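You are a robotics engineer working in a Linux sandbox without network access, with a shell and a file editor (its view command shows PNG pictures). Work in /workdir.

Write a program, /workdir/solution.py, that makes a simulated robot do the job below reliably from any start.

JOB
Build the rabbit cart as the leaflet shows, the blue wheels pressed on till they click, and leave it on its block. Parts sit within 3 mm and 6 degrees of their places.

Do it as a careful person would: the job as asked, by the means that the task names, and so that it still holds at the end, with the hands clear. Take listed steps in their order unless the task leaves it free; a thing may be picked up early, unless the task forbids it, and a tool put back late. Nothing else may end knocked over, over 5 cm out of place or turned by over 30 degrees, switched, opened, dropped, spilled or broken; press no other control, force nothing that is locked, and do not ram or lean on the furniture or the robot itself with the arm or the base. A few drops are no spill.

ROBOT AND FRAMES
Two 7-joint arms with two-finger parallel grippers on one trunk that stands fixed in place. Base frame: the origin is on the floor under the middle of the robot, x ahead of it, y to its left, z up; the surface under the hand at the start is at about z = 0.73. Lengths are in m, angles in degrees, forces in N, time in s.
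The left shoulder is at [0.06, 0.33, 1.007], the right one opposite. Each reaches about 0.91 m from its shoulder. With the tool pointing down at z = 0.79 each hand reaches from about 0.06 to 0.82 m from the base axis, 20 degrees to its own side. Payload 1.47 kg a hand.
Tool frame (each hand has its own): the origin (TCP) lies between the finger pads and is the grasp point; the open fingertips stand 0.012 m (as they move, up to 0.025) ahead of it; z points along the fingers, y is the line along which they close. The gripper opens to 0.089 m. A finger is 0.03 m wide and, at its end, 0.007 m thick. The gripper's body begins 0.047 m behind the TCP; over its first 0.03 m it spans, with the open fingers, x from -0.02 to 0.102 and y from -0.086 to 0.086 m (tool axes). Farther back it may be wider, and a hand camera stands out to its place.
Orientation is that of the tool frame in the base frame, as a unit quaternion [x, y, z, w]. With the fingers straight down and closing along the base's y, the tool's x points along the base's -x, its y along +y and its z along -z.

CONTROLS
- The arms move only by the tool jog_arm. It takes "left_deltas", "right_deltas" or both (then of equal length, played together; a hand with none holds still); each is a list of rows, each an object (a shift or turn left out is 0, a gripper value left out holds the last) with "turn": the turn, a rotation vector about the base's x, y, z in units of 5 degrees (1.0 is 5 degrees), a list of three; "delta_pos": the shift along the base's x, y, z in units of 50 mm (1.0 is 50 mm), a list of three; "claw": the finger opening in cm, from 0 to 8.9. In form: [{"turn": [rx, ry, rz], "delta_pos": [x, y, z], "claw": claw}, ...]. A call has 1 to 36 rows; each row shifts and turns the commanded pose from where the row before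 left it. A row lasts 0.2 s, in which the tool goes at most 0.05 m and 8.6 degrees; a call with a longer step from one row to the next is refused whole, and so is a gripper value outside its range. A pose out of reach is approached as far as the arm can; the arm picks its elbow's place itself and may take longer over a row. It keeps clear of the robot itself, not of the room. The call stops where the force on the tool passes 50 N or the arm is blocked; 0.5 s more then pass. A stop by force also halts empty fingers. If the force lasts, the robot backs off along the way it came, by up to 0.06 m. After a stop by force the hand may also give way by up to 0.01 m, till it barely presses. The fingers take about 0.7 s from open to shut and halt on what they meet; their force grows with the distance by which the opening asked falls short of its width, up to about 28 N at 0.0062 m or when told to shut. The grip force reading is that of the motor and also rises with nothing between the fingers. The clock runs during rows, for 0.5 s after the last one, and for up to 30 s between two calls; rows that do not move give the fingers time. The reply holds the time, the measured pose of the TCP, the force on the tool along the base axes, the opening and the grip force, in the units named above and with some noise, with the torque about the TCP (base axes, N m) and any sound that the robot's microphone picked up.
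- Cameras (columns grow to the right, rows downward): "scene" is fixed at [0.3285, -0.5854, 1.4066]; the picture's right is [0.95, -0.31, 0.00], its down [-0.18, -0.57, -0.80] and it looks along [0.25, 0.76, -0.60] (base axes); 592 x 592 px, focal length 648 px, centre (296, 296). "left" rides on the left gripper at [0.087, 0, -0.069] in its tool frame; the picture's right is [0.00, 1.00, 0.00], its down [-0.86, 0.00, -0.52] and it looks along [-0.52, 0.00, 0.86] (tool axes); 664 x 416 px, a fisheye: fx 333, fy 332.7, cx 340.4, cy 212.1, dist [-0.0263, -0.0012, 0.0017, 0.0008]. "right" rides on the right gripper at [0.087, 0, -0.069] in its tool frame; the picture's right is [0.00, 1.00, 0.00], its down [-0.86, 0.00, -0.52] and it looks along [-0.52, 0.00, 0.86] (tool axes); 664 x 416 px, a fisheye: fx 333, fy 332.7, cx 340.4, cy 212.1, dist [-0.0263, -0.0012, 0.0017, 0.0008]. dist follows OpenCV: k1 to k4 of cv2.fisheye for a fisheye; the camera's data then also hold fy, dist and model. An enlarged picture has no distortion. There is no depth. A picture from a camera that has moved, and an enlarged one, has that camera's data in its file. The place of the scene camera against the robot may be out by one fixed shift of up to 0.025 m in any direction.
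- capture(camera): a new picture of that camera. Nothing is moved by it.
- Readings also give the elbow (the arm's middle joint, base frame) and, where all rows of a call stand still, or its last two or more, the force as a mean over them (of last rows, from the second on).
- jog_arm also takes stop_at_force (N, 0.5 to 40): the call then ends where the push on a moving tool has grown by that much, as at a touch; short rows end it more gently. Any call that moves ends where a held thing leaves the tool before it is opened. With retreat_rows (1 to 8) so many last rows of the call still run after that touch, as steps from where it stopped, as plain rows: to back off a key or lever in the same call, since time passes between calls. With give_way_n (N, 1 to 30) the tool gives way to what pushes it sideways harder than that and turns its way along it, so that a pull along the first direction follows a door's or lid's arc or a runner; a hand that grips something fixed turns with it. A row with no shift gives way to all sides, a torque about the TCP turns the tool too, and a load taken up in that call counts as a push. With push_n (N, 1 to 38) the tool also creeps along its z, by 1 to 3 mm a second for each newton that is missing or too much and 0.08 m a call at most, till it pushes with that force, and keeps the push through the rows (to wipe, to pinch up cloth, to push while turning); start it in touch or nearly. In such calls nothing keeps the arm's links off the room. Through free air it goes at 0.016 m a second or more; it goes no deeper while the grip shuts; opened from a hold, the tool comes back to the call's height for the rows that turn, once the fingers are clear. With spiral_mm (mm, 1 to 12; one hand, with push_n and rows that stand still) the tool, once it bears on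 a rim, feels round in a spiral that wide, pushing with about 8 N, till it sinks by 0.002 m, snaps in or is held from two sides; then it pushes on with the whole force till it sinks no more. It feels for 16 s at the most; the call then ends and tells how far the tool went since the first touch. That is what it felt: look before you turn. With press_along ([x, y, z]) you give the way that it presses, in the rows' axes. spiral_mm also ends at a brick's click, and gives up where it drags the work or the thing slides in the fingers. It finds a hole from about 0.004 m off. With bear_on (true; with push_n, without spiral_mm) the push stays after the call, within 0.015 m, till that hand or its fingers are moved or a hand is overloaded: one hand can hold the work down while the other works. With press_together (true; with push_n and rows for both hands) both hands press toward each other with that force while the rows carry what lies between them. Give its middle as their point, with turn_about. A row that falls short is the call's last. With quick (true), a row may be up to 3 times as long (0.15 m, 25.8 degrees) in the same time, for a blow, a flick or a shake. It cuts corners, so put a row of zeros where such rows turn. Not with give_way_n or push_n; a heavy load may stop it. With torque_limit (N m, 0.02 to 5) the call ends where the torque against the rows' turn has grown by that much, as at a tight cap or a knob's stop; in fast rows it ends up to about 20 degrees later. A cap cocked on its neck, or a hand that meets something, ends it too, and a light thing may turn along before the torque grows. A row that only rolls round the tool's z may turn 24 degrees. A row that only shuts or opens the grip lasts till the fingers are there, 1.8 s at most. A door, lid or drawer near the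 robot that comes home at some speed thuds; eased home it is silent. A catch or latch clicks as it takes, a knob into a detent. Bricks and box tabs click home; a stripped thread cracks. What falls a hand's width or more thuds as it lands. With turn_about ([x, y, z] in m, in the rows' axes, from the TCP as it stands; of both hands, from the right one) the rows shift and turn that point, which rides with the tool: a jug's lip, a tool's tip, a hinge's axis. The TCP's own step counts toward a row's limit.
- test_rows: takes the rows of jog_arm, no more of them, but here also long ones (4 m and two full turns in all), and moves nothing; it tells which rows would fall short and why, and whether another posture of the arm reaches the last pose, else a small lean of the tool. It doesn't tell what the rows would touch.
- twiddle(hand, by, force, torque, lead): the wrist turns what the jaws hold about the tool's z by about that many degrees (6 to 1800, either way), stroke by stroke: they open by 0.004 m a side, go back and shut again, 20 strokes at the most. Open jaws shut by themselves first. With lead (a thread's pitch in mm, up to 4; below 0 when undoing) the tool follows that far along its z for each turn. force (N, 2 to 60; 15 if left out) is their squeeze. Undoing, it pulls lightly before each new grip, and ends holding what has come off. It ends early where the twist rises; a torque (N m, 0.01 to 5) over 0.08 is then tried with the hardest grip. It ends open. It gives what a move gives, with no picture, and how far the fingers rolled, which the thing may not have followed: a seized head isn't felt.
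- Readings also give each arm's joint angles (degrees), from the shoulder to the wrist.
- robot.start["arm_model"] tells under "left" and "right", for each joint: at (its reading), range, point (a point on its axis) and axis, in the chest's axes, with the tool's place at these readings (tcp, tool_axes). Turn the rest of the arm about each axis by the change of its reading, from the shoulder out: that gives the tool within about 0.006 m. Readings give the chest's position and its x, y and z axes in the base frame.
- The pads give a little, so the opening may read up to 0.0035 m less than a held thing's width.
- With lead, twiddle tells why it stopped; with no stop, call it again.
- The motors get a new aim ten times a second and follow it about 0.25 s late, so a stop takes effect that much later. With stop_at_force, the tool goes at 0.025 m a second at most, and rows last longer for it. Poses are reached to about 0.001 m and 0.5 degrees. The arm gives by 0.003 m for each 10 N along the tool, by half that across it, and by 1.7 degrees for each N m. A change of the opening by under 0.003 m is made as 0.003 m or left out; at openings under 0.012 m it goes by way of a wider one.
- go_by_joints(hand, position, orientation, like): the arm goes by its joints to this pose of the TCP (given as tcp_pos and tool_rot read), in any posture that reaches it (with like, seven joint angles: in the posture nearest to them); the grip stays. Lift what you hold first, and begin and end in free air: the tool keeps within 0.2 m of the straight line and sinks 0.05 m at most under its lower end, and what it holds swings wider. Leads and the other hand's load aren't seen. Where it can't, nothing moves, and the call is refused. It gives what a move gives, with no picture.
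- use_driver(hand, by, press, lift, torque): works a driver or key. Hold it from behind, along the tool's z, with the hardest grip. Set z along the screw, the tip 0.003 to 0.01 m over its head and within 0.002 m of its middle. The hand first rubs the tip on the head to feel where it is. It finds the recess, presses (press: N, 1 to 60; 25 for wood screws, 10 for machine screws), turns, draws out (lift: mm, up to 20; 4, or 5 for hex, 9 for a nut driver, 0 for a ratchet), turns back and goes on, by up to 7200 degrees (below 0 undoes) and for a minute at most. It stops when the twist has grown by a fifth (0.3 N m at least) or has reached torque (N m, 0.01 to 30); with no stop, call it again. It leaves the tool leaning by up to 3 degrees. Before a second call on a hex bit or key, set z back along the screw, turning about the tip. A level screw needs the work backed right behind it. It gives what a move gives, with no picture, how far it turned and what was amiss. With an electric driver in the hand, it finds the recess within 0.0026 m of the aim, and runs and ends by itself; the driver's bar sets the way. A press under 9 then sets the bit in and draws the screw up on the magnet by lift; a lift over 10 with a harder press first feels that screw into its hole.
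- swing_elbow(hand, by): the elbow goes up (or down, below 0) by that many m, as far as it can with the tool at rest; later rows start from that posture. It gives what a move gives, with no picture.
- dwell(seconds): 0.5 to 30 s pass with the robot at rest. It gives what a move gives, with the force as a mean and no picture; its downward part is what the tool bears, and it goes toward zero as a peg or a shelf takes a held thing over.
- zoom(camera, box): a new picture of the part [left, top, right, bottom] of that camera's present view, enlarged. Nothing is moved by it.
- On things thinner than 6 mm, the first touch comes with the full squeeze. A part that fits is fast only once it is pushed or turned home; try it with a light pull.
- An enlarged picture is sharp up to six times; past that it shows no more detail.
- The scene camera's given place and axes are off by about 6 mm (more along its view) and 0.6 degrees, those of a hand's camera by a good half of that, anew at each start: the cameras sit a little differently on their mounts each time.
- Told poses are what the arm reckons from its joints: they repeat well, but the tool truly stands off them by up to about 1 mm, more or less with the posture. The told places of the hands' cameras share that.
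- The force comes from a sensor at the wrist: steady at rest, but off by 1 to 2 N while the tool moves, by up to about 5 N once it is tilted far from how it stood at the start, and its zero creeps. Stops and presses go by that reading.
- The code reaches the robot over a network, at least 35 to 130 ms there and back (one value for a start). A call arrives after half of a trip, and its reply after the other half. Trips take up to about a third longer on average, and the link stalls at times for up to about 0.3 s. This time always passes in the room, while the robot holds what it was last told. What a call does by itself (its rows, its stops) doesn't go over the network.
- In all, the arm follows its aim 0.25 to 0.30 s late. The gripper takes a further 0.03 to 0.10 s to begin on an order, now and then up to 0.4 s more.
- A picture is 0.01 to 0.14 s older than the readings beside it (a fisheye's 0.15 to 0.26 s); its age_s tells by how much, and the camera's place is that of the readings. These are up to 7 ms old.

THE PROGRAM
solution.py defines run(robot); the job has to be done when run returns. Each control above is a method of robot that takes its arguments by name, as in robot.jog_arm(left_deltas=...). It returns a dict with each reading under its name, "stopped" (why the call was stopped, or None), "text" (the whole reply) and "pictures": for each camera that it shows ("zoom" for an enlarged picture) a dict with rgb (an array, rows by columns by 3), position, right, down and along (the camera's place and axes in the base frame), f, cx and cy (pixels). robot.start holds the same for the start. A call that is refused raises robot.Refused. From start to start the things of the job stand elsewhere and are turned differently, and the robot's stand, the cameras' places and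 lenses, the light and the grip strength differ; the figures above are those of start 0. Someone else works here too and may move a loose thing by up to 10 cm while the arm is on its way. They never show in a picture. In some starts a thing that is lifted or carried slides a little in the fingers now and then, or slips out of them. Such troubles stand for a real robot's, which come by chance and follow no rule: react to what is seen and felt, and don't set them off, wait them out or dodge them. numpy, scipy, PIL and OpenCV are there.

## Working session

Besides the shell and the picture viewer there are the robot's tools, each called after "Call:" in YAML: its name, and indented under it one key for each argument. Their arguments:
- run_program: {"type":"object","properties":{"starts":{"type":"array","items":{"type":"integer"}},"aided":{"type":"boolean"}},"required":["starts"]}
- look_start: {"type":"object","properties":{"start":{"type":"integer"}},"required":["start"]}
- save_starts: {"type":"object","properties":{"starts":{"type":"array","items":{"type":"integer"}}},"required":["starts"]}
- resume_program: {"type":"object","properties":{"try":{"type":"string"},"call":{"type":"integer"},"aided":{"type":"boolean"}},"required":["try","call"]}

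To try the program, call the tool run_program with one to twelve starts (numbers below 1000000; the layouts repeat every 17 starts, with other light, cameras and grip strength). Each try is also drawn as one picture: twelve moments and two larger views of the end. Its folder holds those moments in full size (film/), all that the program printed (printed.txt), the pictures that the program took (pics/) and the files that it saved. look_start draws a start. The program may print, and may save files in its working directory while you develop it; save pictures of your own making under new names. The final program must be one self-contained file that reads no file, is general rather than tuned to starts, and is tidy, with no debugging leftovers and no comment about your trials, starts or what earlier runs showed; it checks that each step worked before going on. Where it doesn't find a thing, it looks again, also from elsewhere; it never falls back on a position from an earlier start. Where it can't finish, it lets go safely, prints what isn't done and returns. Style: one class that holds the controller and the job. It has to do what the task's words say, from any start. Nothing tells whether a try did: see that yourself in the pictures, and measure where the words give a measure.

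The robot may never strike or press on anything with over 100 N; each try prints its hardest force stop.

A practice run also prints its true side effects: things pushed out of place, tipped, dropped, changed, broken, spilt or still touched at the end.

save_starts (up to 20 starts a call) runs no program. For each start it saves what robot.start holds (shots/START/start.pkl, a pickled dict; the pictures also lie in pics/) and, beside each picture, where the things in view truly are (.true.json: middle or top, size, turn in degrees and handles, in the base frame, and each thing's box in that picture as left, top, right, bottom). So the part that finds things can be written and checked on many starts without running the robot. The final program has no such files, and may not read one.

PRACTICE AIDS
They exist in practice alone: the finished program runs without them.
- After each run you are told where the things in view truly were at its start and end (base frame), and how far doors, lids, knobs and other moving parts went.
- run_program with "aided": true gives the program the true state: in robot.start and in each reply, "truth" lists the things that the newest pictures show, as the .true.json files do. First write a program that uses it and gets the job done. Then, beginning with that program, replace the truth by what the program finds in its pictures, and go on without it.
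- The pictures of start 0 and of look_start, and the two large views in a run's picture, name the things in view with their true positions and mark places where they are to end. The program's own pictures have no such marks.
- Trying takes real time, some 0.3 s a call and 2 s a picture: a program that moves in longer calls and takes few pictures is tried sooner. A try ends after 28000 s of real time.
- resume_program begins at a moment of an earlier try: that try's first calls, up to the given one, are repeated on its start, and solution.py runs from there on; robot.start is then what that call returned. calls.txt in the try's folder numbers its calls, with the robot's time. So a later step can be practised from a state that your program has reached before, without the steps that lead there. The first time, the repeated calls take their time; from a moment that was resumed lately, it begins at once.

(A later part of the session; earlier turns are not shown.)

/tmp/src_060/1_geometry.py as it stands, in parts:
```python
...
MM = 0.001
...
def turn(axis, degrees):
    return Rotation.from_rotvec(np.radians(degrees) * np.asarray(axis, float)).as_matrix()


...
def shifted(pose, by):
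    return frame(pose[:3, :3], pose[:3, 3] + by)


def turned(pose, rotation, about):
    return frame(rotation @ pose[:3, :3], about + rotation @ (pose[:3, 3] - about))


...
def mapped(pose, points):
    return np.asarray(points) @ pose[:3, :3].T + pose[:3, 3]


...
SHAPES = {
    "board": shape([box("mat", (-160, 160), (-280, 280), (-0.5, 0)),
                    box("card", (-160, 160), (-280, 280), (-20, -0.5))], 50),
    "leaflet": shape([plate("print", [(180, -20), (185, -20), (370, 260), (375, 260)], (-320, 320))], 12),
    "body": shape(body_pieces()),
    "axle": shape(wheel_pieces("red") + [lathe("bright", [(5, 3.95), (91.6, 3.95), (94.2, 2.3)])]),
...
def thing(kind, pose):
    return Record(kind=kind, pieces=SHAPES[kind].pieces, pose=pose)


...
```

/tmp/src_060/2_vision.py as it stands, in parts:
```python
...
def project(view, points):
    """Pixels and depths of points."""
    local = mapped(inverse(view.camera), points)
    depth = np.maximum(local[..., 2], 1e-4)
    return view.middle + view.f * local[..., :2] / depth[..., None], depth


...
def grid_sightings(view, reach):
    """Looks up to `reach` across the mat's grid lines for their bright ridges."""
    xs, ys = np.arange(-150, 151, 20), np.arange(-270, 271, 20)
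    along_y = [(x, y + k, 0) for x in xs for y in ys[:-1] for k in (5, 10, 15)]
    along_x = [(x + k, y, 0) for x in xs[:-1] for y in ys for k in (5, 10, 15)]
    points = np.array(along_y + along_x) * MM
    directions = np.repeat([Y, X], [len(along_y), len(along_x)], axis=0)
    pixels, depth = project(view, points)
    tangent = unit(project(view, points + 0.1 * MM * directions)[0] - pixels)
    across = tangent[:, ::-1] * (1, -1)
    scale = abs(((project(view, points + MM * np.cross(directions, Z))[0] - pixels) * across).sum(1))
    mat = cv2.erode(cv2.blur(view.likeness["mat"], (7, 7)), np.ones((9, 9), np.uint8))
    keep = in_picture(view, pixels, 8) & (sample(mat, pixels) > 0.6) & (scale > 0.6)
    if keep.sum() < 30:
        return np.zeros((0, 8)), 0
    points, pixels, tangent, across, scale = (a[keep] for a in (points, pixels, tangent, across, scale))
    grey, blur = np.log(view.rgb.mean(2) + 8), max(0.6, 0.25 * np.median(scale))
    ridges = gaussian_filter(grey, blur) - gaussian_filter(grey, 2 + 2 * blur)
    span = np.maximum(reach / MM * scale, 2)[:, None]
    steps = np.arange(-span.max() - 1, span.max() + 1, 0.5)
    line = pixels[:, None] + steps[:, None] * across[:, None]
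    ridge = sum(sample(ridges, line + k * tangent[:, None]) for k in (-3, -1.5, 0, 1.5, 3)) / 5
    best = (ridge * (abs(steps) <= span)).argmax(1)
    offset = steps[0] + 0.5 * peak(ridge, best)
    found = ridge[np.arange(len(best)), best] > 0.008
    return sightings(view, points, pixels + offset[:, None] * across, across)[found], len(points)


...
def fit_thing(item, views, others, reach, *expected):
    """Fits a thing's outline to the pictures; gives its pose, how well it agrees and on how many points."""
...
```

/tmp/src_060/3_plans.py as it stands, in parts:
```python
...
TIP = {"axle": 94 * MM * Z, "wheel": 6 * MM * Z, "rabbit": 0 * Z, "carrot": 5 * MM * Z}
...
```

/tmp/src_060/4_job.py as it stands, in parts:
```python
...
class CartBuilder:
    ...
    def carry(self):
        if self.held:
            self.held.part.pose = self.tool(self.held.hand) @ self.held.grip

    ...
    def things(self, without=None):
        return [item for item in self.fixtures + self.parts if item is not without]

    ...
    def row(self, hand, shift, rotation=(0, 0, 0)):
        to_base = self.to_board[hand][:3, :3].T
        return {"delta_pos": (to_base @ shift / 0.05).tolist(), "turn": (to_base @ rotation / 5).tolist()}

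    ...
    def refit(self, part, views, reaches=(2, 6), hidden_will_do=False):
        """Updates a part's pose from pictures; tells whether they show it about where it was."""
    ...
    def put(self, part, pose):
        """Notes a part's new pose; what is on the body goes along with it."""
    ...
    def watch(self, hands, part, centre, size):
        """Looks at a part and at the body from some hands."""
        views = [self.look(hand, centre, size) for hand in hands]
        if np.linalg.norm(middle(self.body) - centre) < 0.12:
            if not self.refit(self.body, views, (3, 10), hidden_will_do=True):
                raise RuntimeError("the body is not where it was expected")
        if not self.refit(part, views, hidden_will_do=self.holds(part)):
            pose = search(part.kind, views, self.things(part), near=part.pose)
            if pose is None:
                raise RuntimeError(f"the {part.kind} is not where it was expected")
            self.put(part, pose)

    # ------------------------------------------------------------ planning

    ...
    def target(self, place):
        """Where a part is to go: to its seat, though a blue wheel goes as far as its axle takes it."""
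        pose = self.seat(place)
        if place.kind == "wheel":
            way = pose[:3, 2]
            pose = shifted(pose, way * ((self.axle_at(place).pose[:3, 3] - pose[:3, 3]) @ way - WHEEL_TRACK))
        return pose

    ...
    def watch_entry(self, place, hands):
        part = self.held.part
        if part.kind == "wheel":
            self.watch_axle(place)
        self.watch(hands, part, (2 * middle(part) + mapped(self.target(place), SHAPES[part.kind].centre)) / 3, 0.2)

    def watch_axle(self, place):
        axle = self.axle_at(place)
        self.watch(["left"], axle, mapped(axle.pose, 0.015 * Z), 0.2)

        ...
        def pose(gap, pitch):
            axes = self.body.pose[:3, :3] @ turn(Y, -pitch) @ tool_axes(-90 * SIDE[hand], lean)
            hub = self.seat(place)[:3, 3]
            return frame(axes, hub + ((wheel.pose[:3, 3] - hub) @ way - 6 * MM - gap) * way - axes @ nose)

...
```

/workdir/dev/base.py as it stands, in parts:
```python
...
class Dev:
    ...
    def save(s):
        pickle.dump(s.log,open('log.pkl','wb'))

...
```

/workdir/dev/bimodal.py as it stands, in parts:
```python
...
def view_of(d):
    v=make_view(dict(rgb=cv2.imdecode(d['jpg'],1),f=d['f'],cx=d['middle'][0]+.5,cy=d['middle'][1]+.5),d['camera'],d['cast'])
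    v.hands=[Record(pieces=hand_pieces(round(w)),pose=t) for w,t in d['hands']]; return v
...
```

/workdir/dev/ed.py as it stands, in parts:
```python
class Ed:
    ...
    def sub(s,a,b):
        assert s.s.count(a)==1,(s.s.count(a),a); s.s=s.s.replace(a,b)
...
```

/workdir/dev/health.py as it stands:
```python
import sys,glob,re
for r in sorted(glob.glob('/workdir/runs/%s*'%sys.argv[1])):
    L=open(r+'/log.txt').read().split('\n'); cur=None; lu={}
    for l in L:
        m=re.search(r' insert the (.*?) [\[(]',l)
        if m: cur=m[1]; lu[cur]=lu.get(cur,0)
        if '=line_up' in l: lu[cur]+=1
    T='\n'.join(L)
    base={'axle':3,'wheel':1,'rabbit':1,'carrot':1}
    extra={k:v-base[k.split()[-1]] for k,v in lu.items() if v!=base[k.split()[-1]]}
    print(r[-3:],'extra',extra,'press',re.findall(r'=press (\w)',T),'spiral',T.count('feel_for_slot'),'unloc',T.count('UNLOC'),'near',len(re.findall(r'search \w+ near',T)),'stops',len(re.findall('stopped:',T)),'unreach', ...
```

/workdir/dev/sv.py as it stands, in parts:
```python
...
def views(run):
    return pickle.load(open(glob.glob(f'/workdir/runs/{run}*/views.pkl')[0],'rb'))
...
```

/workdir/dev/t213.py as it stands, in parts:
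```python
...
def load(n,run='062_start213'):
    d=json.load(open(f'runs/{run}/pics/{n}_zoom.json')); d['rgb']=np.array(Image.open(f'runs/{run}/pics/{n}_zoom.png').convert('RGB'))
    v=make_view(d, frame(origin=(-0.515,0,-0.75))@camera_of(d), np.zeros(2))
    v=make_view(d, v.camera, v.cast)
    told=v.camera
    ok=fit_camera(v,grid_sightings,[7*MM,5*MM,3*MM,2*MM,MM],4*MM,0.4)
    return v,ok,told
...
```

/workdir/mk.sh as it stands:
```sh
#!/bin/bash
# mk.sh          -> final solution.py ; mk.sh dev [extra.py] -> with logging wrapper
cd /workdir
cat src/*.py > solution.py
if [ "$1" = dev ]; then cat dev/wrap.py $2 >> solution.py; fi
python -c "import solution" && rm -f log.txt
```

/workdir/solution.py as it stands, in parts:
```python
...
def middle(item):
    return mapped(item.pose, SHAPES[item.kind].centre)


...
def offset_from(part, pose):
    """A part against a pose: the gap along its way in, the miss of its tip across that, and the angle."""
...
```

View /tmp/o213.png

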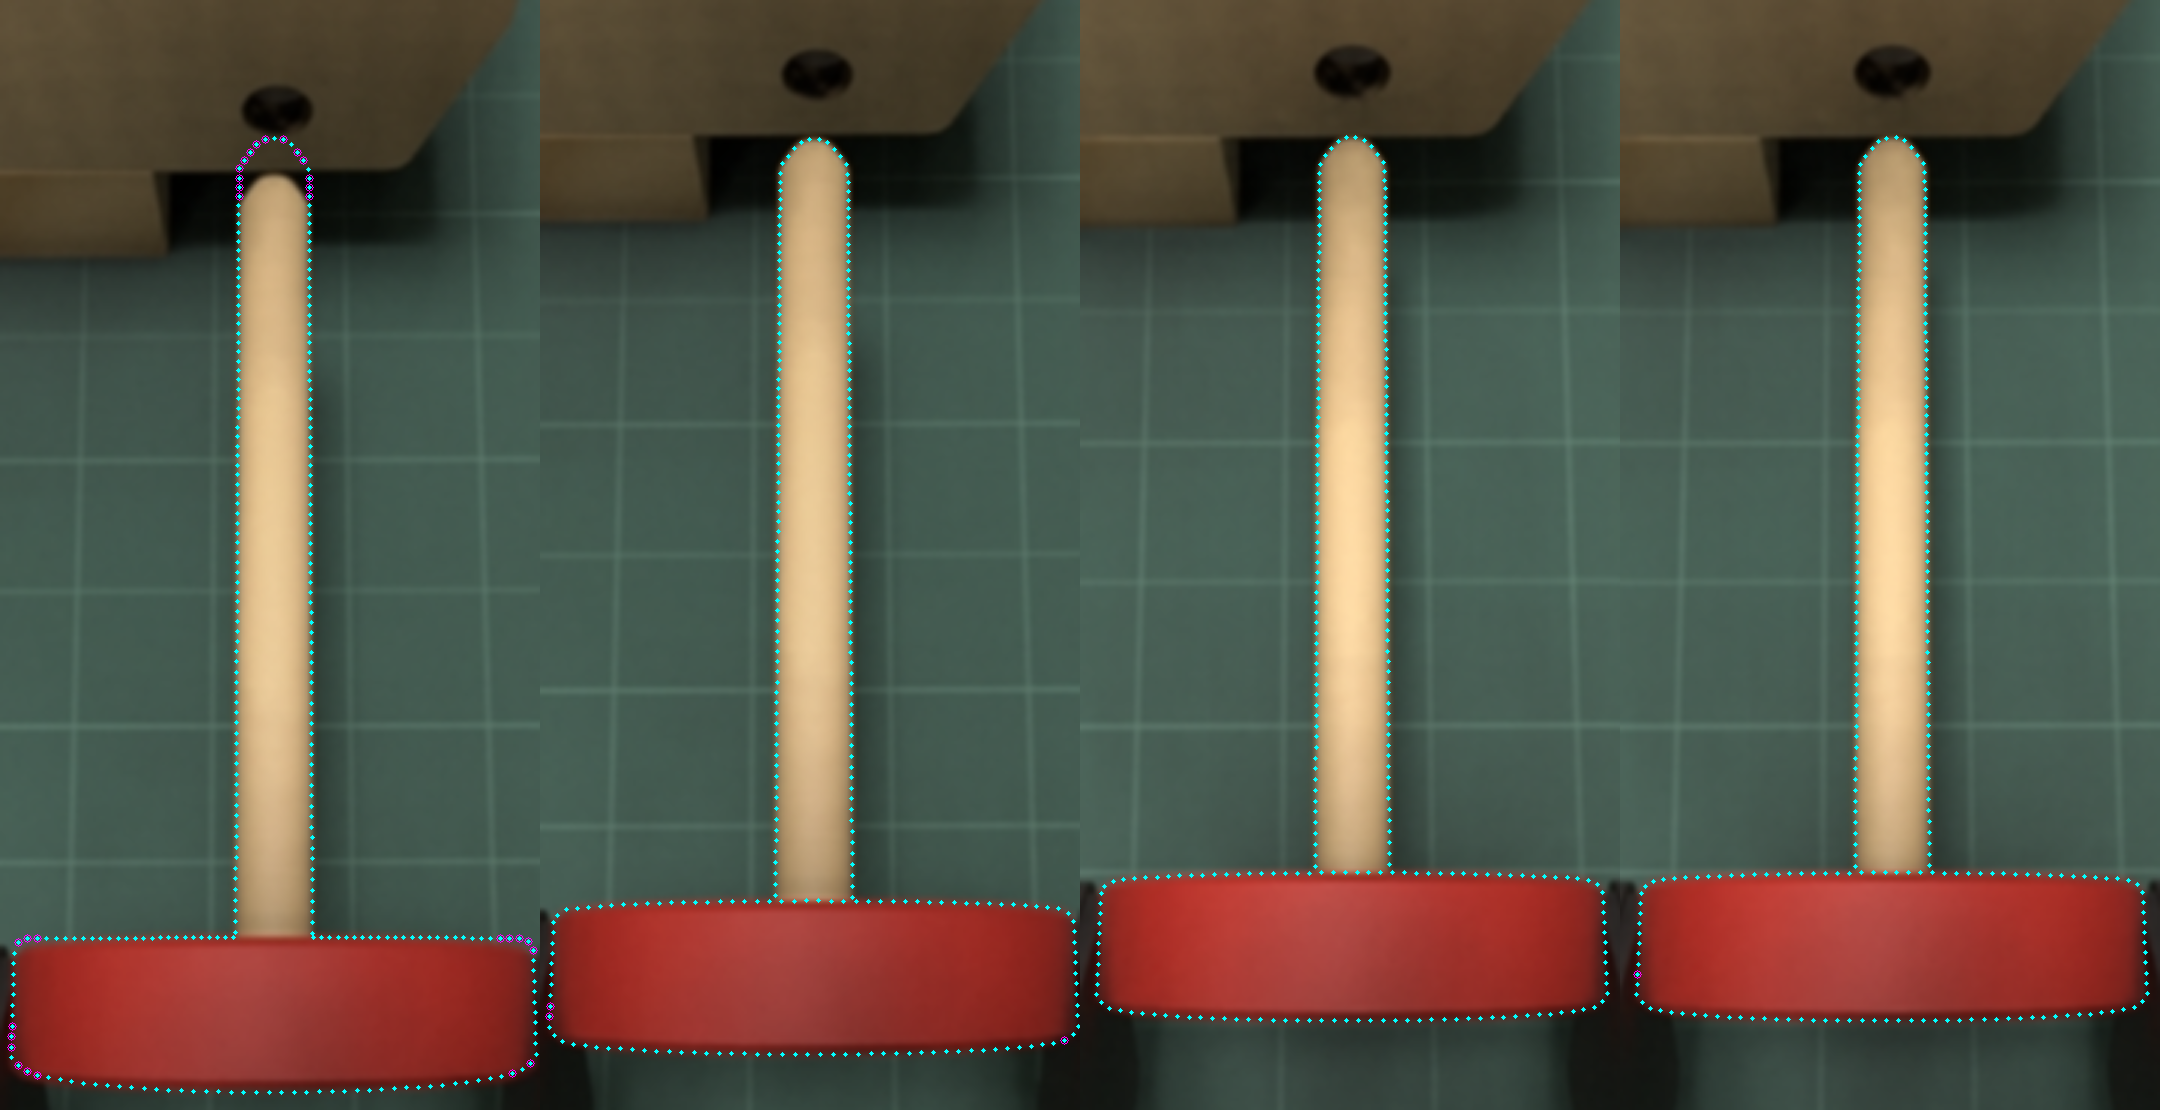

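```bash
cd /workdir; cat > dev/bimodal2.py <<'E'
exec(open('/workdir/dev/bimodal.py').read().split("def one")[0])
def fit(pose,v,others,axes,extra):
    fits=[]
    for reach in (2,6):
        ex=np.array((1,.15,1))*reach*MM/2,np.array((.2,1,.2))*reach,axes
        fits.append(fit_thing(thing('axle',pose),[v],others,reach*MM,*ex))
        if fits[-1][1]>0.75: break
    plain=max(fits,key=lambda f:f[1])
    for a in (-3,3):
        p,ag,n=fit_thing(thing('axle',turned(plain[0],turn(axes[:,1],a),plain[0][:3,3])),[v],others,reach*MM,*ex)
        fits.append((p,ag-0.05,n))
    return plain,max(fits,key=lambda f:f[1])
def one(r):
    out=[]
    V=pickle.load(open(r+'/views.pkl','rb'))
    for k,d in enumerate(V):
        w,tool=d['hands'][0]
        if d['hand']!='left' or not 46<w<54: continue
        T=[thing(*t) for t in d['things']]
        ax=[t for t in T if t.kind=='axle' and np.linalg.norm(t.pose[:3,3]-tool[:3,3])<0.035]
        if not ax or ax[0].pose[1,3]<0.131: continue
        ax=ax[0]; v=view_of(d); others=[t for t in T if t is not ax]; axes=tool[:3,:3]
        z=lambda f: mapped(f[0],TIP['axle'])[2]*1000
        p0,n0=fit(ax.pose,v,others,axes,1); row=[ax.pose[1,3]*1000,p0[1],z(n0)-z(p0)]
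        for a in (-3,3):
            p,n=fit(turned(p0[0],turn(axes[:,1],a),p0[0][:3,3]),v,others,axes,1); row+=[z(p)-z(p0),z(n)-z(p0)]
        out.append(row)
    return out
if __name__=='__main__':
    runs=[r for p in sys.argv[1:] for r in sorted(glob.glob('runs/%s*'%p))]
    with Pool(2) as P: R=np.array([x for o in P.map(one,runs) for x in o])
    np.save('/tmp/bi2.npy',R); print(len(R),'views; changed as logged:',(abs(R[:,2])>0).sum(),R[abs(R[:,2])>0,2])
    for c,name in ((3,'start -3 old'),(4,'start -3 new'),(5,'start +3 old'),(6,'start +3 new')):
        print(name,'>1.5mm',(abs(R[:,c])>1.5).sum(),'>2.5mm',(abs(R[:,c])>2.5).sum(),'max %.1f'%abs(R[:,c]).max())
E
OMP_NUM_THREADS=1 OPENBLAS_NUM_THREADS=1 timeout 570 python dev/bimodal2.py 056 057 058 059 060 063
```

```text
208 views; changed as logged: 3 [0.  0.1 0. ]
start -3 old >1.5mm 7 >2.5mm 5 max 5.0
start -3 new >1.5mm 5 >2.5mm 3 max 5.0
start +3 old >1.5mm 112 >2.5mm 70 max 5.5
start +3 new >1.5mm 65 >2.5mm 26 max 5.1
```

```bash
cd /workdir; cat > dev/bimodal3.py <<'E'
exec(open('/workdir/dev/bimodal.py').read().split("def one")[0])
def fit(pose,v,others,axes,pre):
    if pre:
        rod=Record(pieces=SHAPES['axle'].pieces[1:],pose=pose)
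        pose=fit_thing(rod,[v],others,6*MM,0.05*MM,np.array((.01,6,.01)),axes)[0]
    fits=[]
    for reach in (2,6):
        ex=np.array((1,.15,1))*reach*MM/2,np.array((.2,1,.2))*reach,axes
        fits.append(fit_thing(thing('axle',pose),[v],others,reach*MM,*ex))
        if fits[-1][1]>0.75: break
    return max(fits,key=lambda f:f[1])
CASES=[(0,0,0),(3,0,0),(-3,0,0),(5,0,0),(0,0,3),(0,3,0),(0,-3,0),(3,0,3),(0,0,7)]
def one(r):
    out=[]
    V=pickle.load(open(r+'/views.pkl','rb'))
    for k,d in enumerate(V):
        w,tool=d['hands'][0]
        if d['hand']!='left' or not 46<w<54: continue
        T=[thing(*t) for t in d['things']]
        ax=[t for t in T if t.kind=='axle' and np.linalg.norm(t.pose[:3,3]-tool[:3,3])<0.035]
        if not ax or ax[0].pose[1,3]<0.131: continue
        ax=ax[0]; v=view_of(d); others=[t for t in T if t is not ax]; axes=tool[:3,:3]
        z=lambda f: mapped(f[0],TIP['axle'])[2]*1000
        p0=fit(ax.pose,v,others,axes,0); row=[]
        for a,dy,dz in CASES:
            st=shifted(turned(p0[0],turn(axes[:,1],a),p0[0][:3,3]),np.array([0,dy,dz])*MM)
            row.append([z(fit(st,v,others,axes,pre))-z(p0) for pre in (0,1)])
        out.append(row)
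    return out
if __name__=='__main__':
    runs=[r for p in sys.argv[1:] for r in sorted(glob.glob('runs/%s*'%p))]
    with Pool(2) as P: R=np.array([x for o in P.map(one,runs) for x in o])
    np.save('/tmp/bi3.npy',R); print(len(R))
    for c,case in enumerate(CASES):
        print(case,' | '.join('%s >1:%3d >2.3:%3d max %.1f mean %.2f'%(n,(abs(R[:,c,k])>1).sum(),(abs(R[:,c,k])>2.3).sum(),abs(R[:,c,k]).max(),R[:,c,k].mean()) for k,n in enumerate(('old','new'))))
E
OMP_NUM_THREADS=1 OPENBLAS_NUM_THREADS=1 timeout 570 python dev/bimodal3.py 057 058 060
```

```text
126
(0, 0, 0) old >1:  0 >2.3:  0 max 0.4 mean -0.01 | new >1:  0 >2.3:  0 max 0.4 mean -0.00
(3, 0, 0) old >1: 88 >2.3: 55 max 5.5 mean 2.12 | new >1:  2 >2.3:  1 max 2.7 mean 0.10
(-3, 0, 0) old >1:  5 >2.3:  3 max 5.0 mean -0.21 | new >1: 16 >2.3:  0 max 1.7 mean 0.14
(5, 0, 0) old >1: 97 >2.3: 66 max 6.7 mean 2.56 | new >1:  2 >2.3:  0 max 2.1 mean 0.15
(0, 0, 3) old >1: 10 >2.3:  1 max 2.4 mean 0.34 | new >1:  2 >2.3:  0 max 2.2 mean 0.22
(0, 3, 0) old >1: 45 >2.3: 10 max 2.8 mean 0.65 | new >1: 94 >2.3: 58 max 6.9 mean 2.32
(0, -3, 0) old >1:  4 >2.3:  0 max 2.2 mean 0.04 | new >1:  4 >2.3:  1 max 2.5 mean 0.05
(3, 0, 3) old >1: 83 >2.3: 52 max 6.2 mean 1.84 | new >1:  1 >2.3:  1 max 2.3 mean 0.33
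(0, 0, 7) old >1:103 >2.3: 90 max 5.5 mean 2.63 | new >1: 70 >2.3:  2 max 3.4 mean 0.93
```

```bash
cd /workdir; python - <<'E'
s=open('dev/bimodal3.py').read()
s=s.replace("""    if pre:
        rod=Record(pieces=SHAPES['axle'].pieces[1:],pose=pose)
        pose=fit_thing(rod,[v],others,6*MM,0.05*MM,np.array((.01,6,.01)),axes)[0]
""","""    if pre:
        rod=Record(pieces=SHAPES['axle'].pieces[1:],pose=pose)
        pose=fit_thing(rod,[v],others,6*MM,0.05*MM,6)[0]
""").replace("row.append([z(fit(st,v,others,axes,pre))-z(p0) for pre in (0,1)])",
"f=fit(st,v,others,axes,0); row.append([z(f)-z(p0),z(fit(f[0],v,others,axes,1))-z(p0)])")
open('dev/bimodal4.py','w').write(s)
E
OMP_NUM_THREADS=1 OPENBLAS_NUM_THREADS=1 timeout 570 python dev/bimodal4.py 057 058 060
```

```text
126
(0, 0, 0) old >1:  0 >2.3:  0 max 0.4 mean -0.01 | new >1:  0 >2.3:  0 max 0.3 mean -0.01
(3, 0, 0) old >1: 88 >2.3: 55 max 5.5 mean 2.12 | new >1:  3 >2.3:  0 max 2.0 mean 0.07
(-3, 0, 0) old >1:  5 >2.3:  3 max 5.0 mean -0.21 | new >1:  0 >2.3:  0 max 0.3 mean -0.02
(5, 0, 0) old >1: 97 >2.3: 66 max 6.7 mean 2.56 | new >1:  4 >2.3:  0 max 2.1 mean 0.08
(0, 0, 3) old >1: 10 >2.3:  1 max 2.4 mean 0.34 | new >1:  2 >2.3:  0 max 2.1 mean 0.07
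(0, 3, 0) old >1: 45 >2.3: 10 max 2.8 mean 0.65 | new >1:  1 >2.3:  0 max 2.0 mean 0.02
(0, -3, 0) old >1:  4 >2.3:  0 max 2.2 mean 0.04 | new >1:  2 >2.3:  0 max 2.0 mean 0.02
(3, 0, 3) old >1: 83 >2.3: 52 max 6.2 mean 1.84 | new >1:  2 >2.3:  0 max 2.2 mean 0.12
(0, 0, 7) old >1:103 >2.3: 90 max 5.5 mean 2.63 | new >1:  2 >2.3:  1 max 2.3 mean 0.23
```

```bash
cd /workdir; python - <<'E'
exec(open('/workdir/dev/ed.py').read())
with Ed('/workdir/src/4_job.py') as e:
    e.sub('''        """Looks at a part and at the body from some hands."""''','''        """Looks at a part and at the body from some hands, and gives the pictures."""''')
    e.sub('''                raise RuntimeError(f"the {part.kind} is not where it was expected")
            self.put(part, pose)
''','''                raise RuntimeError(f"the {part.kind} is not where it was expected")
            self.put(part, pose)
        return views
''')
    e.sub('''        part = self.held.part
        if part.kind == "wheel":
            self.watch_axle(place)
        self.watch(hands, part, (2 * middle(part) + mapped(self.target(place), SHAPES[part.kind].centre)) / 3, 0.2)
''','''        """Looks at the held part and its place.

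        An axle's rod is also fitted by itself while its tip shows, as the wheel's long outline can outweigh the tip.
        """
        part = self.held.part
        if part.kind == "wheel":
            self.watch_axle(place)
        centre = (2 * middle(part) + mapped(self.target(place), SHAPES[part.kind].centre)) / 3
        views = self.watch(hands, part, centre, 0.2)
        if part.kind == "axle" and offset_from(part, self.target(place)).gap > place.entry:
            rod = Record(pieces=part.pieces[1:], pose=part.pose)
            part.pose = fit_thing(rod, views, self.things(part), 6 * MM, 0.05 * MM, 6)[0]
            self.refit(part, views)
            self.carry()
''')
with Ed('/workdir/src/2_vision.py') as e:
    e.sub('''    directions = np.repeat([Y, X], [len(along_y), len(along_x)], axis=0)
    pixels, depth = project(view, points)
''','''    directions = np.repeat([Y, X], [len(along_y), len(along_x)], axis=0)
    pixels, _ = project(view, points)
''')
E
./mk.sh; diff /tmp/solution_061.py solution.py; ./mk.sh dev
```

```text
421c421
<     pixels, depth = project(view, points)
---
>     pixels, _ = project(view, points)
1152c1152
<         """Looks at a part and at the body from some hands."""
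---
>         """Looks at a part and at the body from some hands, and gives the pictures."""
1161a1162
>         return views
1404a1406,1409
>         """Looks at the held part and its place.
> 
>         An axle's rod is also fitted by itself while its tip shows, as the wheel's long outline can outweigh the tip.
>         """
1408c1413,1419
<         self.watch(hands, part, (2 * middle(part) + mapped(self.target(place), SHAPES[part.kind].centre)) / 3, 0.2)
---
>         centre = (2 * middle(part) + mapped(self.target(place), SHAPES[part.kind].centre)) / 3
>         views = self.watch(hands, part, centre, 0.2)
>         if part.kind == "axle" and offset_from(part, self.target(place)).gap > place.entry:
>             rod = Record(pieces=part.pieces[1:], pose=part.pose)
>             part.pose = fit_thing(rod, views, self.things(part), 6 * MM, 0.05 * MM, 6)[0]
>             self.refit(part, views)
>             self.carry()
```

Call:
run_program:
  starts: [222,223,224,225,226,227,228,229,230,231]

```text
start 222: the program ran to its end; ended at 473 s after 330 calls; force stops 0; side effects: none; picture: runs/065_start222/film.png
truly, at the start (base frame, m): red wheel axle middle [0.51, 0.105, 0.775], turned 90.0 degrees; wooden carrot middle [0.6, -0.34, 0.787], turned -90.0 degrees; red wheel axle middle [0.51, -0.04, 0.775], turned 90.0 degrees; wooden carrot middle [0.675, -0.34, 0.787], turned -90.0 degrees; rabbit driver middle [0.511, -0.295, 0.796], turned -90.0 degrees; blue wheel middle [0.51, -0.161, 0.775], turned -64.0 degrees; blue wheel middle [0.51, -0.226, 0.775], turned -64.0 degrees; cart body middle [0.66, -0.1, 0.798], turned -90.0 degrees; cart board middle [0.615, -0.1, 0.757], turned -90.0 degrees
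truly, at the end (base frame, m): red wheel axle middle [0.615, -0.098, 0.78], turned -166.0 degrees; wooden carrot middle [0.698, -0.114, 0.833], turned -90.0 degrees; red wheel axle middle [0.705, -0.098, 0.78], turned -169.0 degrees; wooden carrot middle [0.698, -0.084, 0.833], turned -100.0 degrees; rabbit driver middle [0.631, -0.1, 0.846], turned -90.0 degrees; blue wheel middle [0.706, -0.144, 0.78], turned 1.0 degrees; blue wheel middle [0.616, -0.144, 0.78], turned -179.0 degrees; cart body middle [0.66, -0.1, 0.798], turned -89.0 degrees; cart board middle [0.615, -0.1, 0.757], turned -90.0 degrees
The rabbit cart is built.
clock 472.8 cpu 86 wall 914 looks 82 MB 304

start 223: the program ran to its end; ended at 506 s after 356 calls; force stops 0; side effects: none; picture: runs/065_start223/film.png
truly, at the start (base frame, m): red wheel axle middle [0.61, 0.205, 0.775], turned 90.0 degrees; wooden carrot middle [0.7, -0.24, 0.787], turned -90.0 degrees; red wheel axle middle [0.61, 0.06, 0.775], turned 90.0 degrees; wooden carrot middle [0.775, -0.24, 0.787], turned -90.0 degrees; rabbit driver middle [0.611, -0.195, 0.796], turned -90.0 degrees; blue wheel middle [0.61, -0.061, 0.775], turned -64.0 degrees; blue wheel middle [0.61, -0.126, 0.775], turned -64.0 degrees
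truly, at the end (base frame, m): red wheel axle middle [0.714, 0.001, 0.78], turned 176.0 degrees; wooden carrot middle [0.797, -0.016, 0.833], turned -90.0 degrees; red wheel axle middle [0.804, 0.001, 0.78], turned 0.0 degrees; wooden carrot middle [0.797, 0.015, 0.833], turned -110.0 degrees; rabbit driver middle [0.73, 0.0, 0.846], turned -90.0 degrees; blue wheel middle [0.804, -0.045, 0.78], turned 0.0 degrees; blue wheel middle [0.714, -0.045, 0.78], turned 0.0 degrees; cart body middle [0.759, 0.0, 0.798], turned -90.0 degrees; cart board middle [0.715, 0.0, 0.757], turned -90.0 degrees
The rabbit cart is built.
clock 505.7 cpu 90 wall 967 looks 82 MB 310

start 224: the program ran to its end; ended at 502 s after 342 calls; force stops 0; side effects: none; picture: runs/065_start224/film.png
truly, at the start (base frame, m): red wheel axle middle [0.56, 0.255, 0.775], turned 90.0 degrees; wooden carrot middle [0.65, -0.19, 0.787], turned -90.0 degrees; red wheel axle middle [0.56, 0.11, 0.775], turned 90.0 degrees; wooden carrot middle [0.725, -0.19, 0.787], turned -90.0 degrees; rabbit driver middle [0.561, -0.145, 0.796], turned -90.0 degrees; blue wheel middle [0.56, -0.011, 0.775], turned -64.0 degrees; blue wheel middle [0.56, -0.076, 0.775], turned -64.0 degrees; cart body middle [0.71, 0.05, 0.798], turned -90.0 degrees
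truly, at the end (base frame, m): red wheel axle middle [0.665, 0.051, 0.78], turned 176.0 degrees; wooden carrot middle [0.748, 0.036, 0.833], turned -90.0 degrees; red wheel axle middle [0.756, 0.05, 0.78], turned 174.0 degrees; wooden carrot middle [0.748, 0.065, 0.833], turned -91.0 degrees; rabbit driver middle [0.681, 0.051, 0.846], turned -90.0 degrees; blue wheel middle [0.756, 0.004, 0.78], turned 0.0 degrees; blue wheel middle [0.665, 0.005, 0.78], turned 179.0 degrees; cart body middle [0.711, 0.051, 0.798], turned -90.0 degrees; cart board middle [0.665, 0.05, 0.757], turned -90.0 degrees
The rabbit cart is built.
clock 501.9 cpu 90 wall 983 looks 86 MB 306

start 225: the program ran to its end; ended at 587 s after 412 calls; force stops 0; side effects: none; picture: runs/065_start225/film.png
truly, at the start (base frame, m): red wheel axle middle [0.56, 0.255, 0.775], turned 90.0 degrees; wooden carrot middle [0.65, -0.19, 0.787], turned -90.0 degrees; red wheel axle middle [0.56, 0.11, 0.775], turned 90.0 degrees; wooden carrot middle [0.725, -0.19, 0.787], turned -90.0 degrees; rabbit driver middle [0.561, -0.145, 0.796], turned -90.0 degrees; blue wheel middle [0.56, -0.011, 0.775], turned -64.0 degrees; blue wheel middle [0.56, -0.076, 0.775], turned -64.0 degrees; cart body middle [0.71, 0.05, 0.798], turned -90.0 degrees; cart board middle [0.665, 0.05, 0.757], turned -90.0 degrees
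truly, at the end (base frame, m): red wheel axle middle [0.666, 0.051, 0.78], turned -178.0 degrees; wooden carrot middle [0.749, 0.035, 0.833], turned -80.0 degrees; red wheel axle middle [0.756, 0.051, 0.78], turned 179.0 degrees; wooden carrot middle [0.749, 0.066, 0.833], turned -90.0 degrees; rabbit driver middle [0.682, 0.051, 0.846], turned -89.0 degrees; blue wheel middle [0.756, 0.005, 0.78], turned 0.0 degrees; blue wheel middle [0.667, 0.005, 0.78], turned -180.0 degrees; cart body middle [0.711, 0.051, 0.798], turned -90.0 degrees; cart board middle [0.665, 0.05, 0.757], turned -90.0 degrees
Mishap: the wheel has slid too far in the fingers.
The rabbit cart is built.
clock 586.9 cpu 102 wall 1147 looks 111 MB 323

start 226: the program ran to its end; ended at 497 s after 331 calls; force stops 0; side effects: none; picture: runs/065_start226/film.png
truly, at the start (base frame, m): red wheel axle middle [0.51, 0.205, 0.775], turned 90.0 degrees; wooden carrot middle [0.6, -0.24, 0.787], turned -90.0 degrees; red wheel axle middle [0.51, 0.06, 0.775], turned 90.0 degrees; wooden carrot middle [0.675, -0.24, 0.787], turned -90.0 degrees; rabbit driver middle [0.511, -0.195, 0.796], turned -90.0 degrees; blue wheel middle [0.51, -0.061, 0.775], turned -64.0 degrees; blue wheel middle [0.51, -0.126, 0.775], turned -64.0 degrees; cart body middle [0.66, 0.0, 0.798], turned -90.0 degrees; cart board middle [0.615, 0.0, 0.757], turned -90.0 degrees
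truly, at the end (base frame, m): red wheel axle middle [0.614, 0.0, 0.78], turned 167.0 degrees; wooden carrot middle [0.696, -0.016, 0.833], turned -90.0 degrees; red wheel axle middle [0.704, 0.001, 0.78], turned -174.0 degrees; wooden carrot middle [0.697, 0.015, 0.833], turned -100.0 degrees; rabbit driver middle [0.63, 0.0, 0.846], turned -91.0 degrees; blue wheel middle [0.704, -0.045, 0.78], turned 1.0 degrees; blue wheel middle [0.614, -0.046, 0.78], turned 1.0 degrees; cart body middle [0.659, 0.0, 0.798], turned -90.0 degrees; cart board middle [0.615, 0.0, 0.757], turned -90.0 degrees
The rabbit cart is built.
clock 497.1 cpu 88 wall 987 looks 81 MB 306

start 227: the program ran to its end; ended at 547 s after 370 calls; force stops 0; side effects: none; picture: runs/065_start227/film.png
truly, at the start (base frame, m): red wheel axle middle [0.61, 0.205, 0.775], turned 90.0 degrees; wooden carrot middle [0.7, -0.24, 0.787], turned -90.0 degrees; red wheel axle middle [0.61, 0.06, 0.775], turned 90.0 degrees; wooden carrot middle [0.775, -0.24, 0.787], turned -90.0 degrees; rabbit driver middle [0.611, -0.195, 0.796], turned -90.0 degrees; blue wheel middle [0.61, -0.061, 0.775], turned -64.0 degrees; blue wheel middle [0.61, -0.126, 0.775], turned -64.0 degrees
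truly, at the end (base frame, m): red wheel axle middle [0.716, 0.001, 0.78], turned -174.0 degrees; wooden carrot middle [0.799, -0.015, 0.833], turned -80.0 degrees; red wheel axle middle [0.805, 0.001, 0.78], turned 0.0 degrees; wooden carrot middle [0.799, 0.015, 0.833], turned 155.0 degrees; rabbit driver middle [0.732, 0.0, 0.846], turned -89.0 degrees; blue wheel middle [0.806, -0.045, 0.78], turned 1.0 degrees; blue wheel middle [0.716, -0.045, 0.78], turned 1.0 degrees; cart body middle [0.761, 0.0, 0.798], turned -90.0 degrees; cart board middle [0.715, 0.0, 0.757], turned -90.0 degrees
Mishap: the carrot slipped out of the fingers.
The rabbit cart is built.
clock 546.5 cpu 94 wall 1019 looks 83 MB 363

start 228: the program ran to its end; ended at 557 s after 386 calls; force stops 0; side effects: none; picture: runs/065_start228/film.png
truly, at the start (base frame, m): red wheel axle middle [0.51, 0.155, 0.775], turned 90.0 degrees; wooden carrot middle [0.6, -0.29, 0.787], turned -90.0 degrees; red wheel axle middle [0.51, 0.01, 0.775], turned 90.0 degrees; wooden carrot middle [0.675, -0.29, 0.787], turned -90.0 degrees; rabbit driver middle [0.511, -0.245, 0.796], turned -90.0 degrees; blue wheel middle [0.51, -0.111, 0.775], turned -64.0 degrees; blue wheel middle [0.51, -0.176, 0.775], turned -64.0 degrees; cart body middle [0.66, -0.05, 0.798], turned -90.0 degrees; cart board middle [0.615, -0.05, 0.757], turned -90.0 degrees
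truly, at the end (base frame, m): red wheel axle middle [0.615, -0.048, 0.78], turned -170.0 degrees; wooden carrot middle [0.699, -0.065, 0.833], turned -80.0 degrees; red wheel axle middle [0.706, -0.048, 0.78], turned -171.0 degrees; wooden carrot middle [0.698, -0.034, 0.833], turned -100.0 degrees; rabbit driver middle [0.631, -0.05, 0.846], turned -89.0 degrees; blue wheel middle [0.706, -0.094, 0.78], turned 1.0 degrees; blue wheel middle [0.616, -0.094, 0.78], turned 1.0 degrees; cart body middle [0.66, -0.05, 0.798], turned -90.0 degrees; cart board middle [0.615, -0.05, 0.757], turned -90.0 degrees
Mishap: the wheel has slid too far in the fingers.
The rabbit cart is built.
clock 557.3 cpu 96 wall 1021 looks 90 MB 315

start 229: the program ran to its end; ended at 474 s after 331 calls; force stops 0; side effects: none; picture: runs/065_start229/film.png
truly, at the start (base frame, m): red wheel axle middle [0.41, 0.155, 0.775], turned 90.0 degrees; wooden carrot middle [0.5, -0.29, 0.787], turned -90.0 degrees; red wheel axle middle [0.41, 0.01, 0.775], turned 90.0 degrees; wooden carrot middle [0.575, -0.29, 0.787], turned -90.0 degrees; rabbit driver middle [0.411, -0.245, 0.796], turned -90.0 degrees; blue wheel middle [0.41, -0.111, 0.775], turned -64.0 degrees; blue wheel middle [0.41, -0.176, 0.775], turned -64.0 degrees; cart body middle [0.56, -0.05, 0.798], turned -90.0 degrees; cart board middle [0.515, -0.05, 0.757], turned -90.0 degrees
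truly, at the end (base frame, m): red wheel axle middle [0.514, -0.049, 0.78], turned -159.0 degrees; wooden carrot middle [0.598, -0.064, 0.833], turned -80.0 degrees; red wheel axle middle [0.604, -0.047, 0.78], turned -156.0 degrees; wooden carrot middle [0.597, -0.034, 0.833], turned -100.0 degrees; rabbit driver middle [0.53, -0.05, 0.846], turned -89.0 degrees; blue wheel middle [0.605, -0.093, 0.78], turned -180.0 degrees; blue wheel middle [0.515, -0.095, 0.78], turned -179.0 degrees; cart body middle [0.559, -0.05, 0.798], turned -89.0 degrees; cart board middle [0.515, -0.05, 0.757], turned -90.0 degrees
The rabbit cart is built.
clock 473.7 cpu 86 wall 937 looks 80 MB 307

start 230: the program ran to its end; ended at 516 s after 368 calls; force stops 0; side effects: none; picture: runs/065_start230/film.png
truly, at the start (base frame, m): red wheel axle middle [0.41, 0.205, 0.775], turned 90.0 degrees; wooden carrot middle [0.5, -0.24, 0.787], turned -90.0 degrees; red wheel axle middle [0.41, 0.06, 0.775], turned 90.0 degrees; wooden carrot middle [0.575, -0.24, 0.787], turned -90.0 degrees; rabbit driver middle [0.411, -0.195, 0.796], turned -90.0 degrees; blue wheel middle [0.41, -0.061, 0.775], turned -64.0 degrees; blue wheel middle [0.41, -0.126, 0.775], turned -64.0 degrees; cart body middle [0.56, 0.0, 0.798], turned -90.0 degrees; cart board middle [0.515, 0.0, 0.757], turned -90.0 degrees
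truly, at the end (base frame, m): red wheel axle middle [0.515, 0.003, 0.78], turned -169.0 degrees; wooden carrot middle [0.599, -0.014, 0.833], turned -90.0 degrees; red wheel axle middle [0.606, 0.001, 0.78], turned -175.0 degrees; wooden carrot middle [0.6, 0.016, 0.833], turned -90.0 degrees; rabbit driver middle [0.532, 0.001, 0.846], turned -90.0 degrees; blue wheel middle [0.606, -0.045, 0.78], turned 180.0 degrees; blue wheel middle [0.515, -0.043, 0.78], turned 0.0 degrees; cart body middle [0.561, 0.001, 0.798], turned -90.0 degrees; cart board middle [0.515, 0.0, 0.757], turned -90.0 degrees
The rabbit cart is built.
clock 516.0 cpu 91 wall 1002 looks 87 MB 310

start 231: the program ran to its end; ended at 513 s after 346 calls; force stops 0; side effects: none; picture: runs/065_start231/film.png
truly, at the start (base frame, m): red wheel axle middle [0.41, 0.105, 0.775], turned 90.0 degrees; wooden carrot middle [0.5, -0.34, 0.787], turned -90.0 degrees; red wheel axle middle [0.41, -0.04, 0.775], turned 90.0 degrees; wooden carrot middle [0.575, -0.34, 0.787], turned -90.0 degrees; rabbit driver middle [0.411, -0.295, 0.796], turned -90.0 degrees; blue wheel middle [0.41, -0.161, 0.775], turned -64.0 degrees; blue wheel middle [0.41, -0.226, 0.775], turned -64.0 degrees; cart body middle [0.56, -0.1, 0.798], turned -90.0 degrees; cart board middle [0.515, -0.1, 0.757], turned -90.0 degrees
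truly, at the end (base frame, m): red wheel axle middle [0.513, -0.098, 0.78], turned -166.0 degrees; wooden carrot middle [0.596, -0.115, 0.833], turned -80.0 degrees; red wheel axle middle [0.604, -0.099, 0.78], turned -166.0 degrees; wooden carrot middle [0.597, -0.085, 0.833], turned -90.0 degrees; rabbit driver middle [0.529, -0.1, 0.846], turned -90.0 degrees; blue wheel middle [0.603, -0.145, 0.78], turned 0.0 degrees; blue wheel middle [0.513, -0.144, 0.78], turned 180.0 degrees; cart body middle [0.558, -0.1, 0.798], turned -90.0 degrees; cart board middle [0.515, -0.1, 0.757], turned -90.0 degrees; cart leaflet middle [0.839, 0.002, 0.863], turned -80.0 degrees
The rabbit cart is built.
clock 512.5 cpu 90 wall 966 looks 82 MB 311
```

```bash
cd /workdir; python dev/health.py 065; grep -h HEARD runs/065_start*/log.txt | sed 's/^ *[0-9.]* *//' | sort | uniq -c; for s in 225 228; do echo == $s; grep -n -B22 "slid too far" runs/065_start$s/log.txt | head -24 | grep -E "watch_entry|travel|claw|insert|search|!!|check_hold" | cut -c1-200; done; ./mk.sh; md5sum solution.py; tail -8 solution.py; cp -r src /tmp/src_065
```

```text
222 extra {} press ['T', 'T'] spiral 0 unloc 0 near 0 stops 0 unreach 0 body 45.6  0.1 -0.3
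223 extra {} press ['T', 'T'] spiral 1 unloc 0 near 0 stops 2 unreach 6 body 44.3 -0.  -0.3
224 extra {} press ['T', 'T'] spiral 0 unloc 0 near 0 stops 0 unreach 0 body 45.8  0.5 -0.2
225 extra {'rear blue wheel': 2} press ['T', 'T'] spiral 1 unloc 0 near 0 stops 4 unreach 2 body 46.5  0.4 -0.2
226 extra {} press ['T', 'T'] spiral 1 unloc 0 near 0 stops 2 unreach 0 body 43.9 -0.2 -0.3
227 extra {} press ['T', 'T'] spiral 1 unloc 0 near 0 stops 2 unreach 6 body 45.9  0.1 -0.2
228 extra {} press ['T', 'T'] spiral 1 unloc 0 near 1 stops 2 unreach 0 body 45.8  0.2 -0.2
229 extra {} press ['T', 'T'] spiral 1 unloc 0 near 0 stops 2 unreach 0 body 44.8  0.3 -0.3
230 extra {} press ['T', 'T', 'F'] spiral 1 unloc 0 near 0 stops 2 unreach 0 body 46.4  0.5 -0.2
231 extra {} press ['T', 'T', 'F'] spiral 1 unloc 0 near 0 stops 1 unreach 0 body 43.6  0.2 -0.3
     20 HEARD snap
== 225
255- 218.2    =watch_entry {'gap': 16.04, 'miss': 0.95, 'angle': 0.15} grip [ 2.3  0.4 17.7] [48.6  0.1 30.3] body [45.3  0.7 -0.1] z[-0.  -0.2 57.3] x[57.3  0.2  0. ] 1.2s
265- 221.2   =watch_entry {'gap': 4.74, 'miss': 1.84, 'angle': 0.19} grip [ 2.   0.5 17.9] [48.5  0.  30.4] body [45.2  0.3  0.2] z[-0.   0.2 57.3] x[57.3 -0.   0. ] 1.1s
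272- 224.3   =watch_entry {'gap': 15.32, 'miss': 1.37, 'angle': 0.2} grip [ 2.3  0.4 17.8] [48.6  0.1 30.3] body [45.3  0.4  0.1] z[-0.1  0.  57.3] x[57.3 -0.   0.1] 1.1s
273: 224.3   !! insert the wheel has slid too far in the fingers
274: 224.3  !! mount_wheel the wheel has slid too far in the fingers
== 228
196- 180.3   =claw right 64.0 63.8 0.0s
198- 185.2   =travel right [-104.8  -77.9   81.1](h90 l30,-0) e [ 0.5 -0.8  0.1] [-0.2  0.2 -0. ] F [ 0.3 -0.5  0.2]  0.2s
203- 196.5   =claw right 0 50.9 0.0s
204- 196.5  insert the rear blue wheel ['right']
206- 201.2   =travel right [ 90.3 -89.6  55.4](h90 l30,0) e [ 0.1 -0.2 -0.5] [ 0.1  0.1 -0.1] F [ 0.2 -0.5 -0.3]  0.1s
215- 201.2   =watch_entry {'gap': 31.9, 'miss': 10.48, 'angle': 3.52} grip [ 4.5  0.1 17.8] [47.8  0.  31.5] body [44.9 -0.5  0. ] z[-0.   0.1 57.3] x[57.3  0.   0. ] 1.4s
216: 201.2   !! insert the wheel has slid too far in the fingers
217: 201.2  !! mount_wheel the wheel has slid too far in the fingers
67a6537fcc8f65c07bd8fefd16b6965e  solution.py
def run(robot):
    builder = CartBuilder(robot)
    try:
        builder.build()
    except (RuntimeError, robot.Refused) as trouble:
        print(f"Stopped: {trouble}.")
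    missing = [place.name for place in builder.undone()]
    print("Not done: " + ", ".join(missing) + "." if missing else "The rabbit cart is built.")
```

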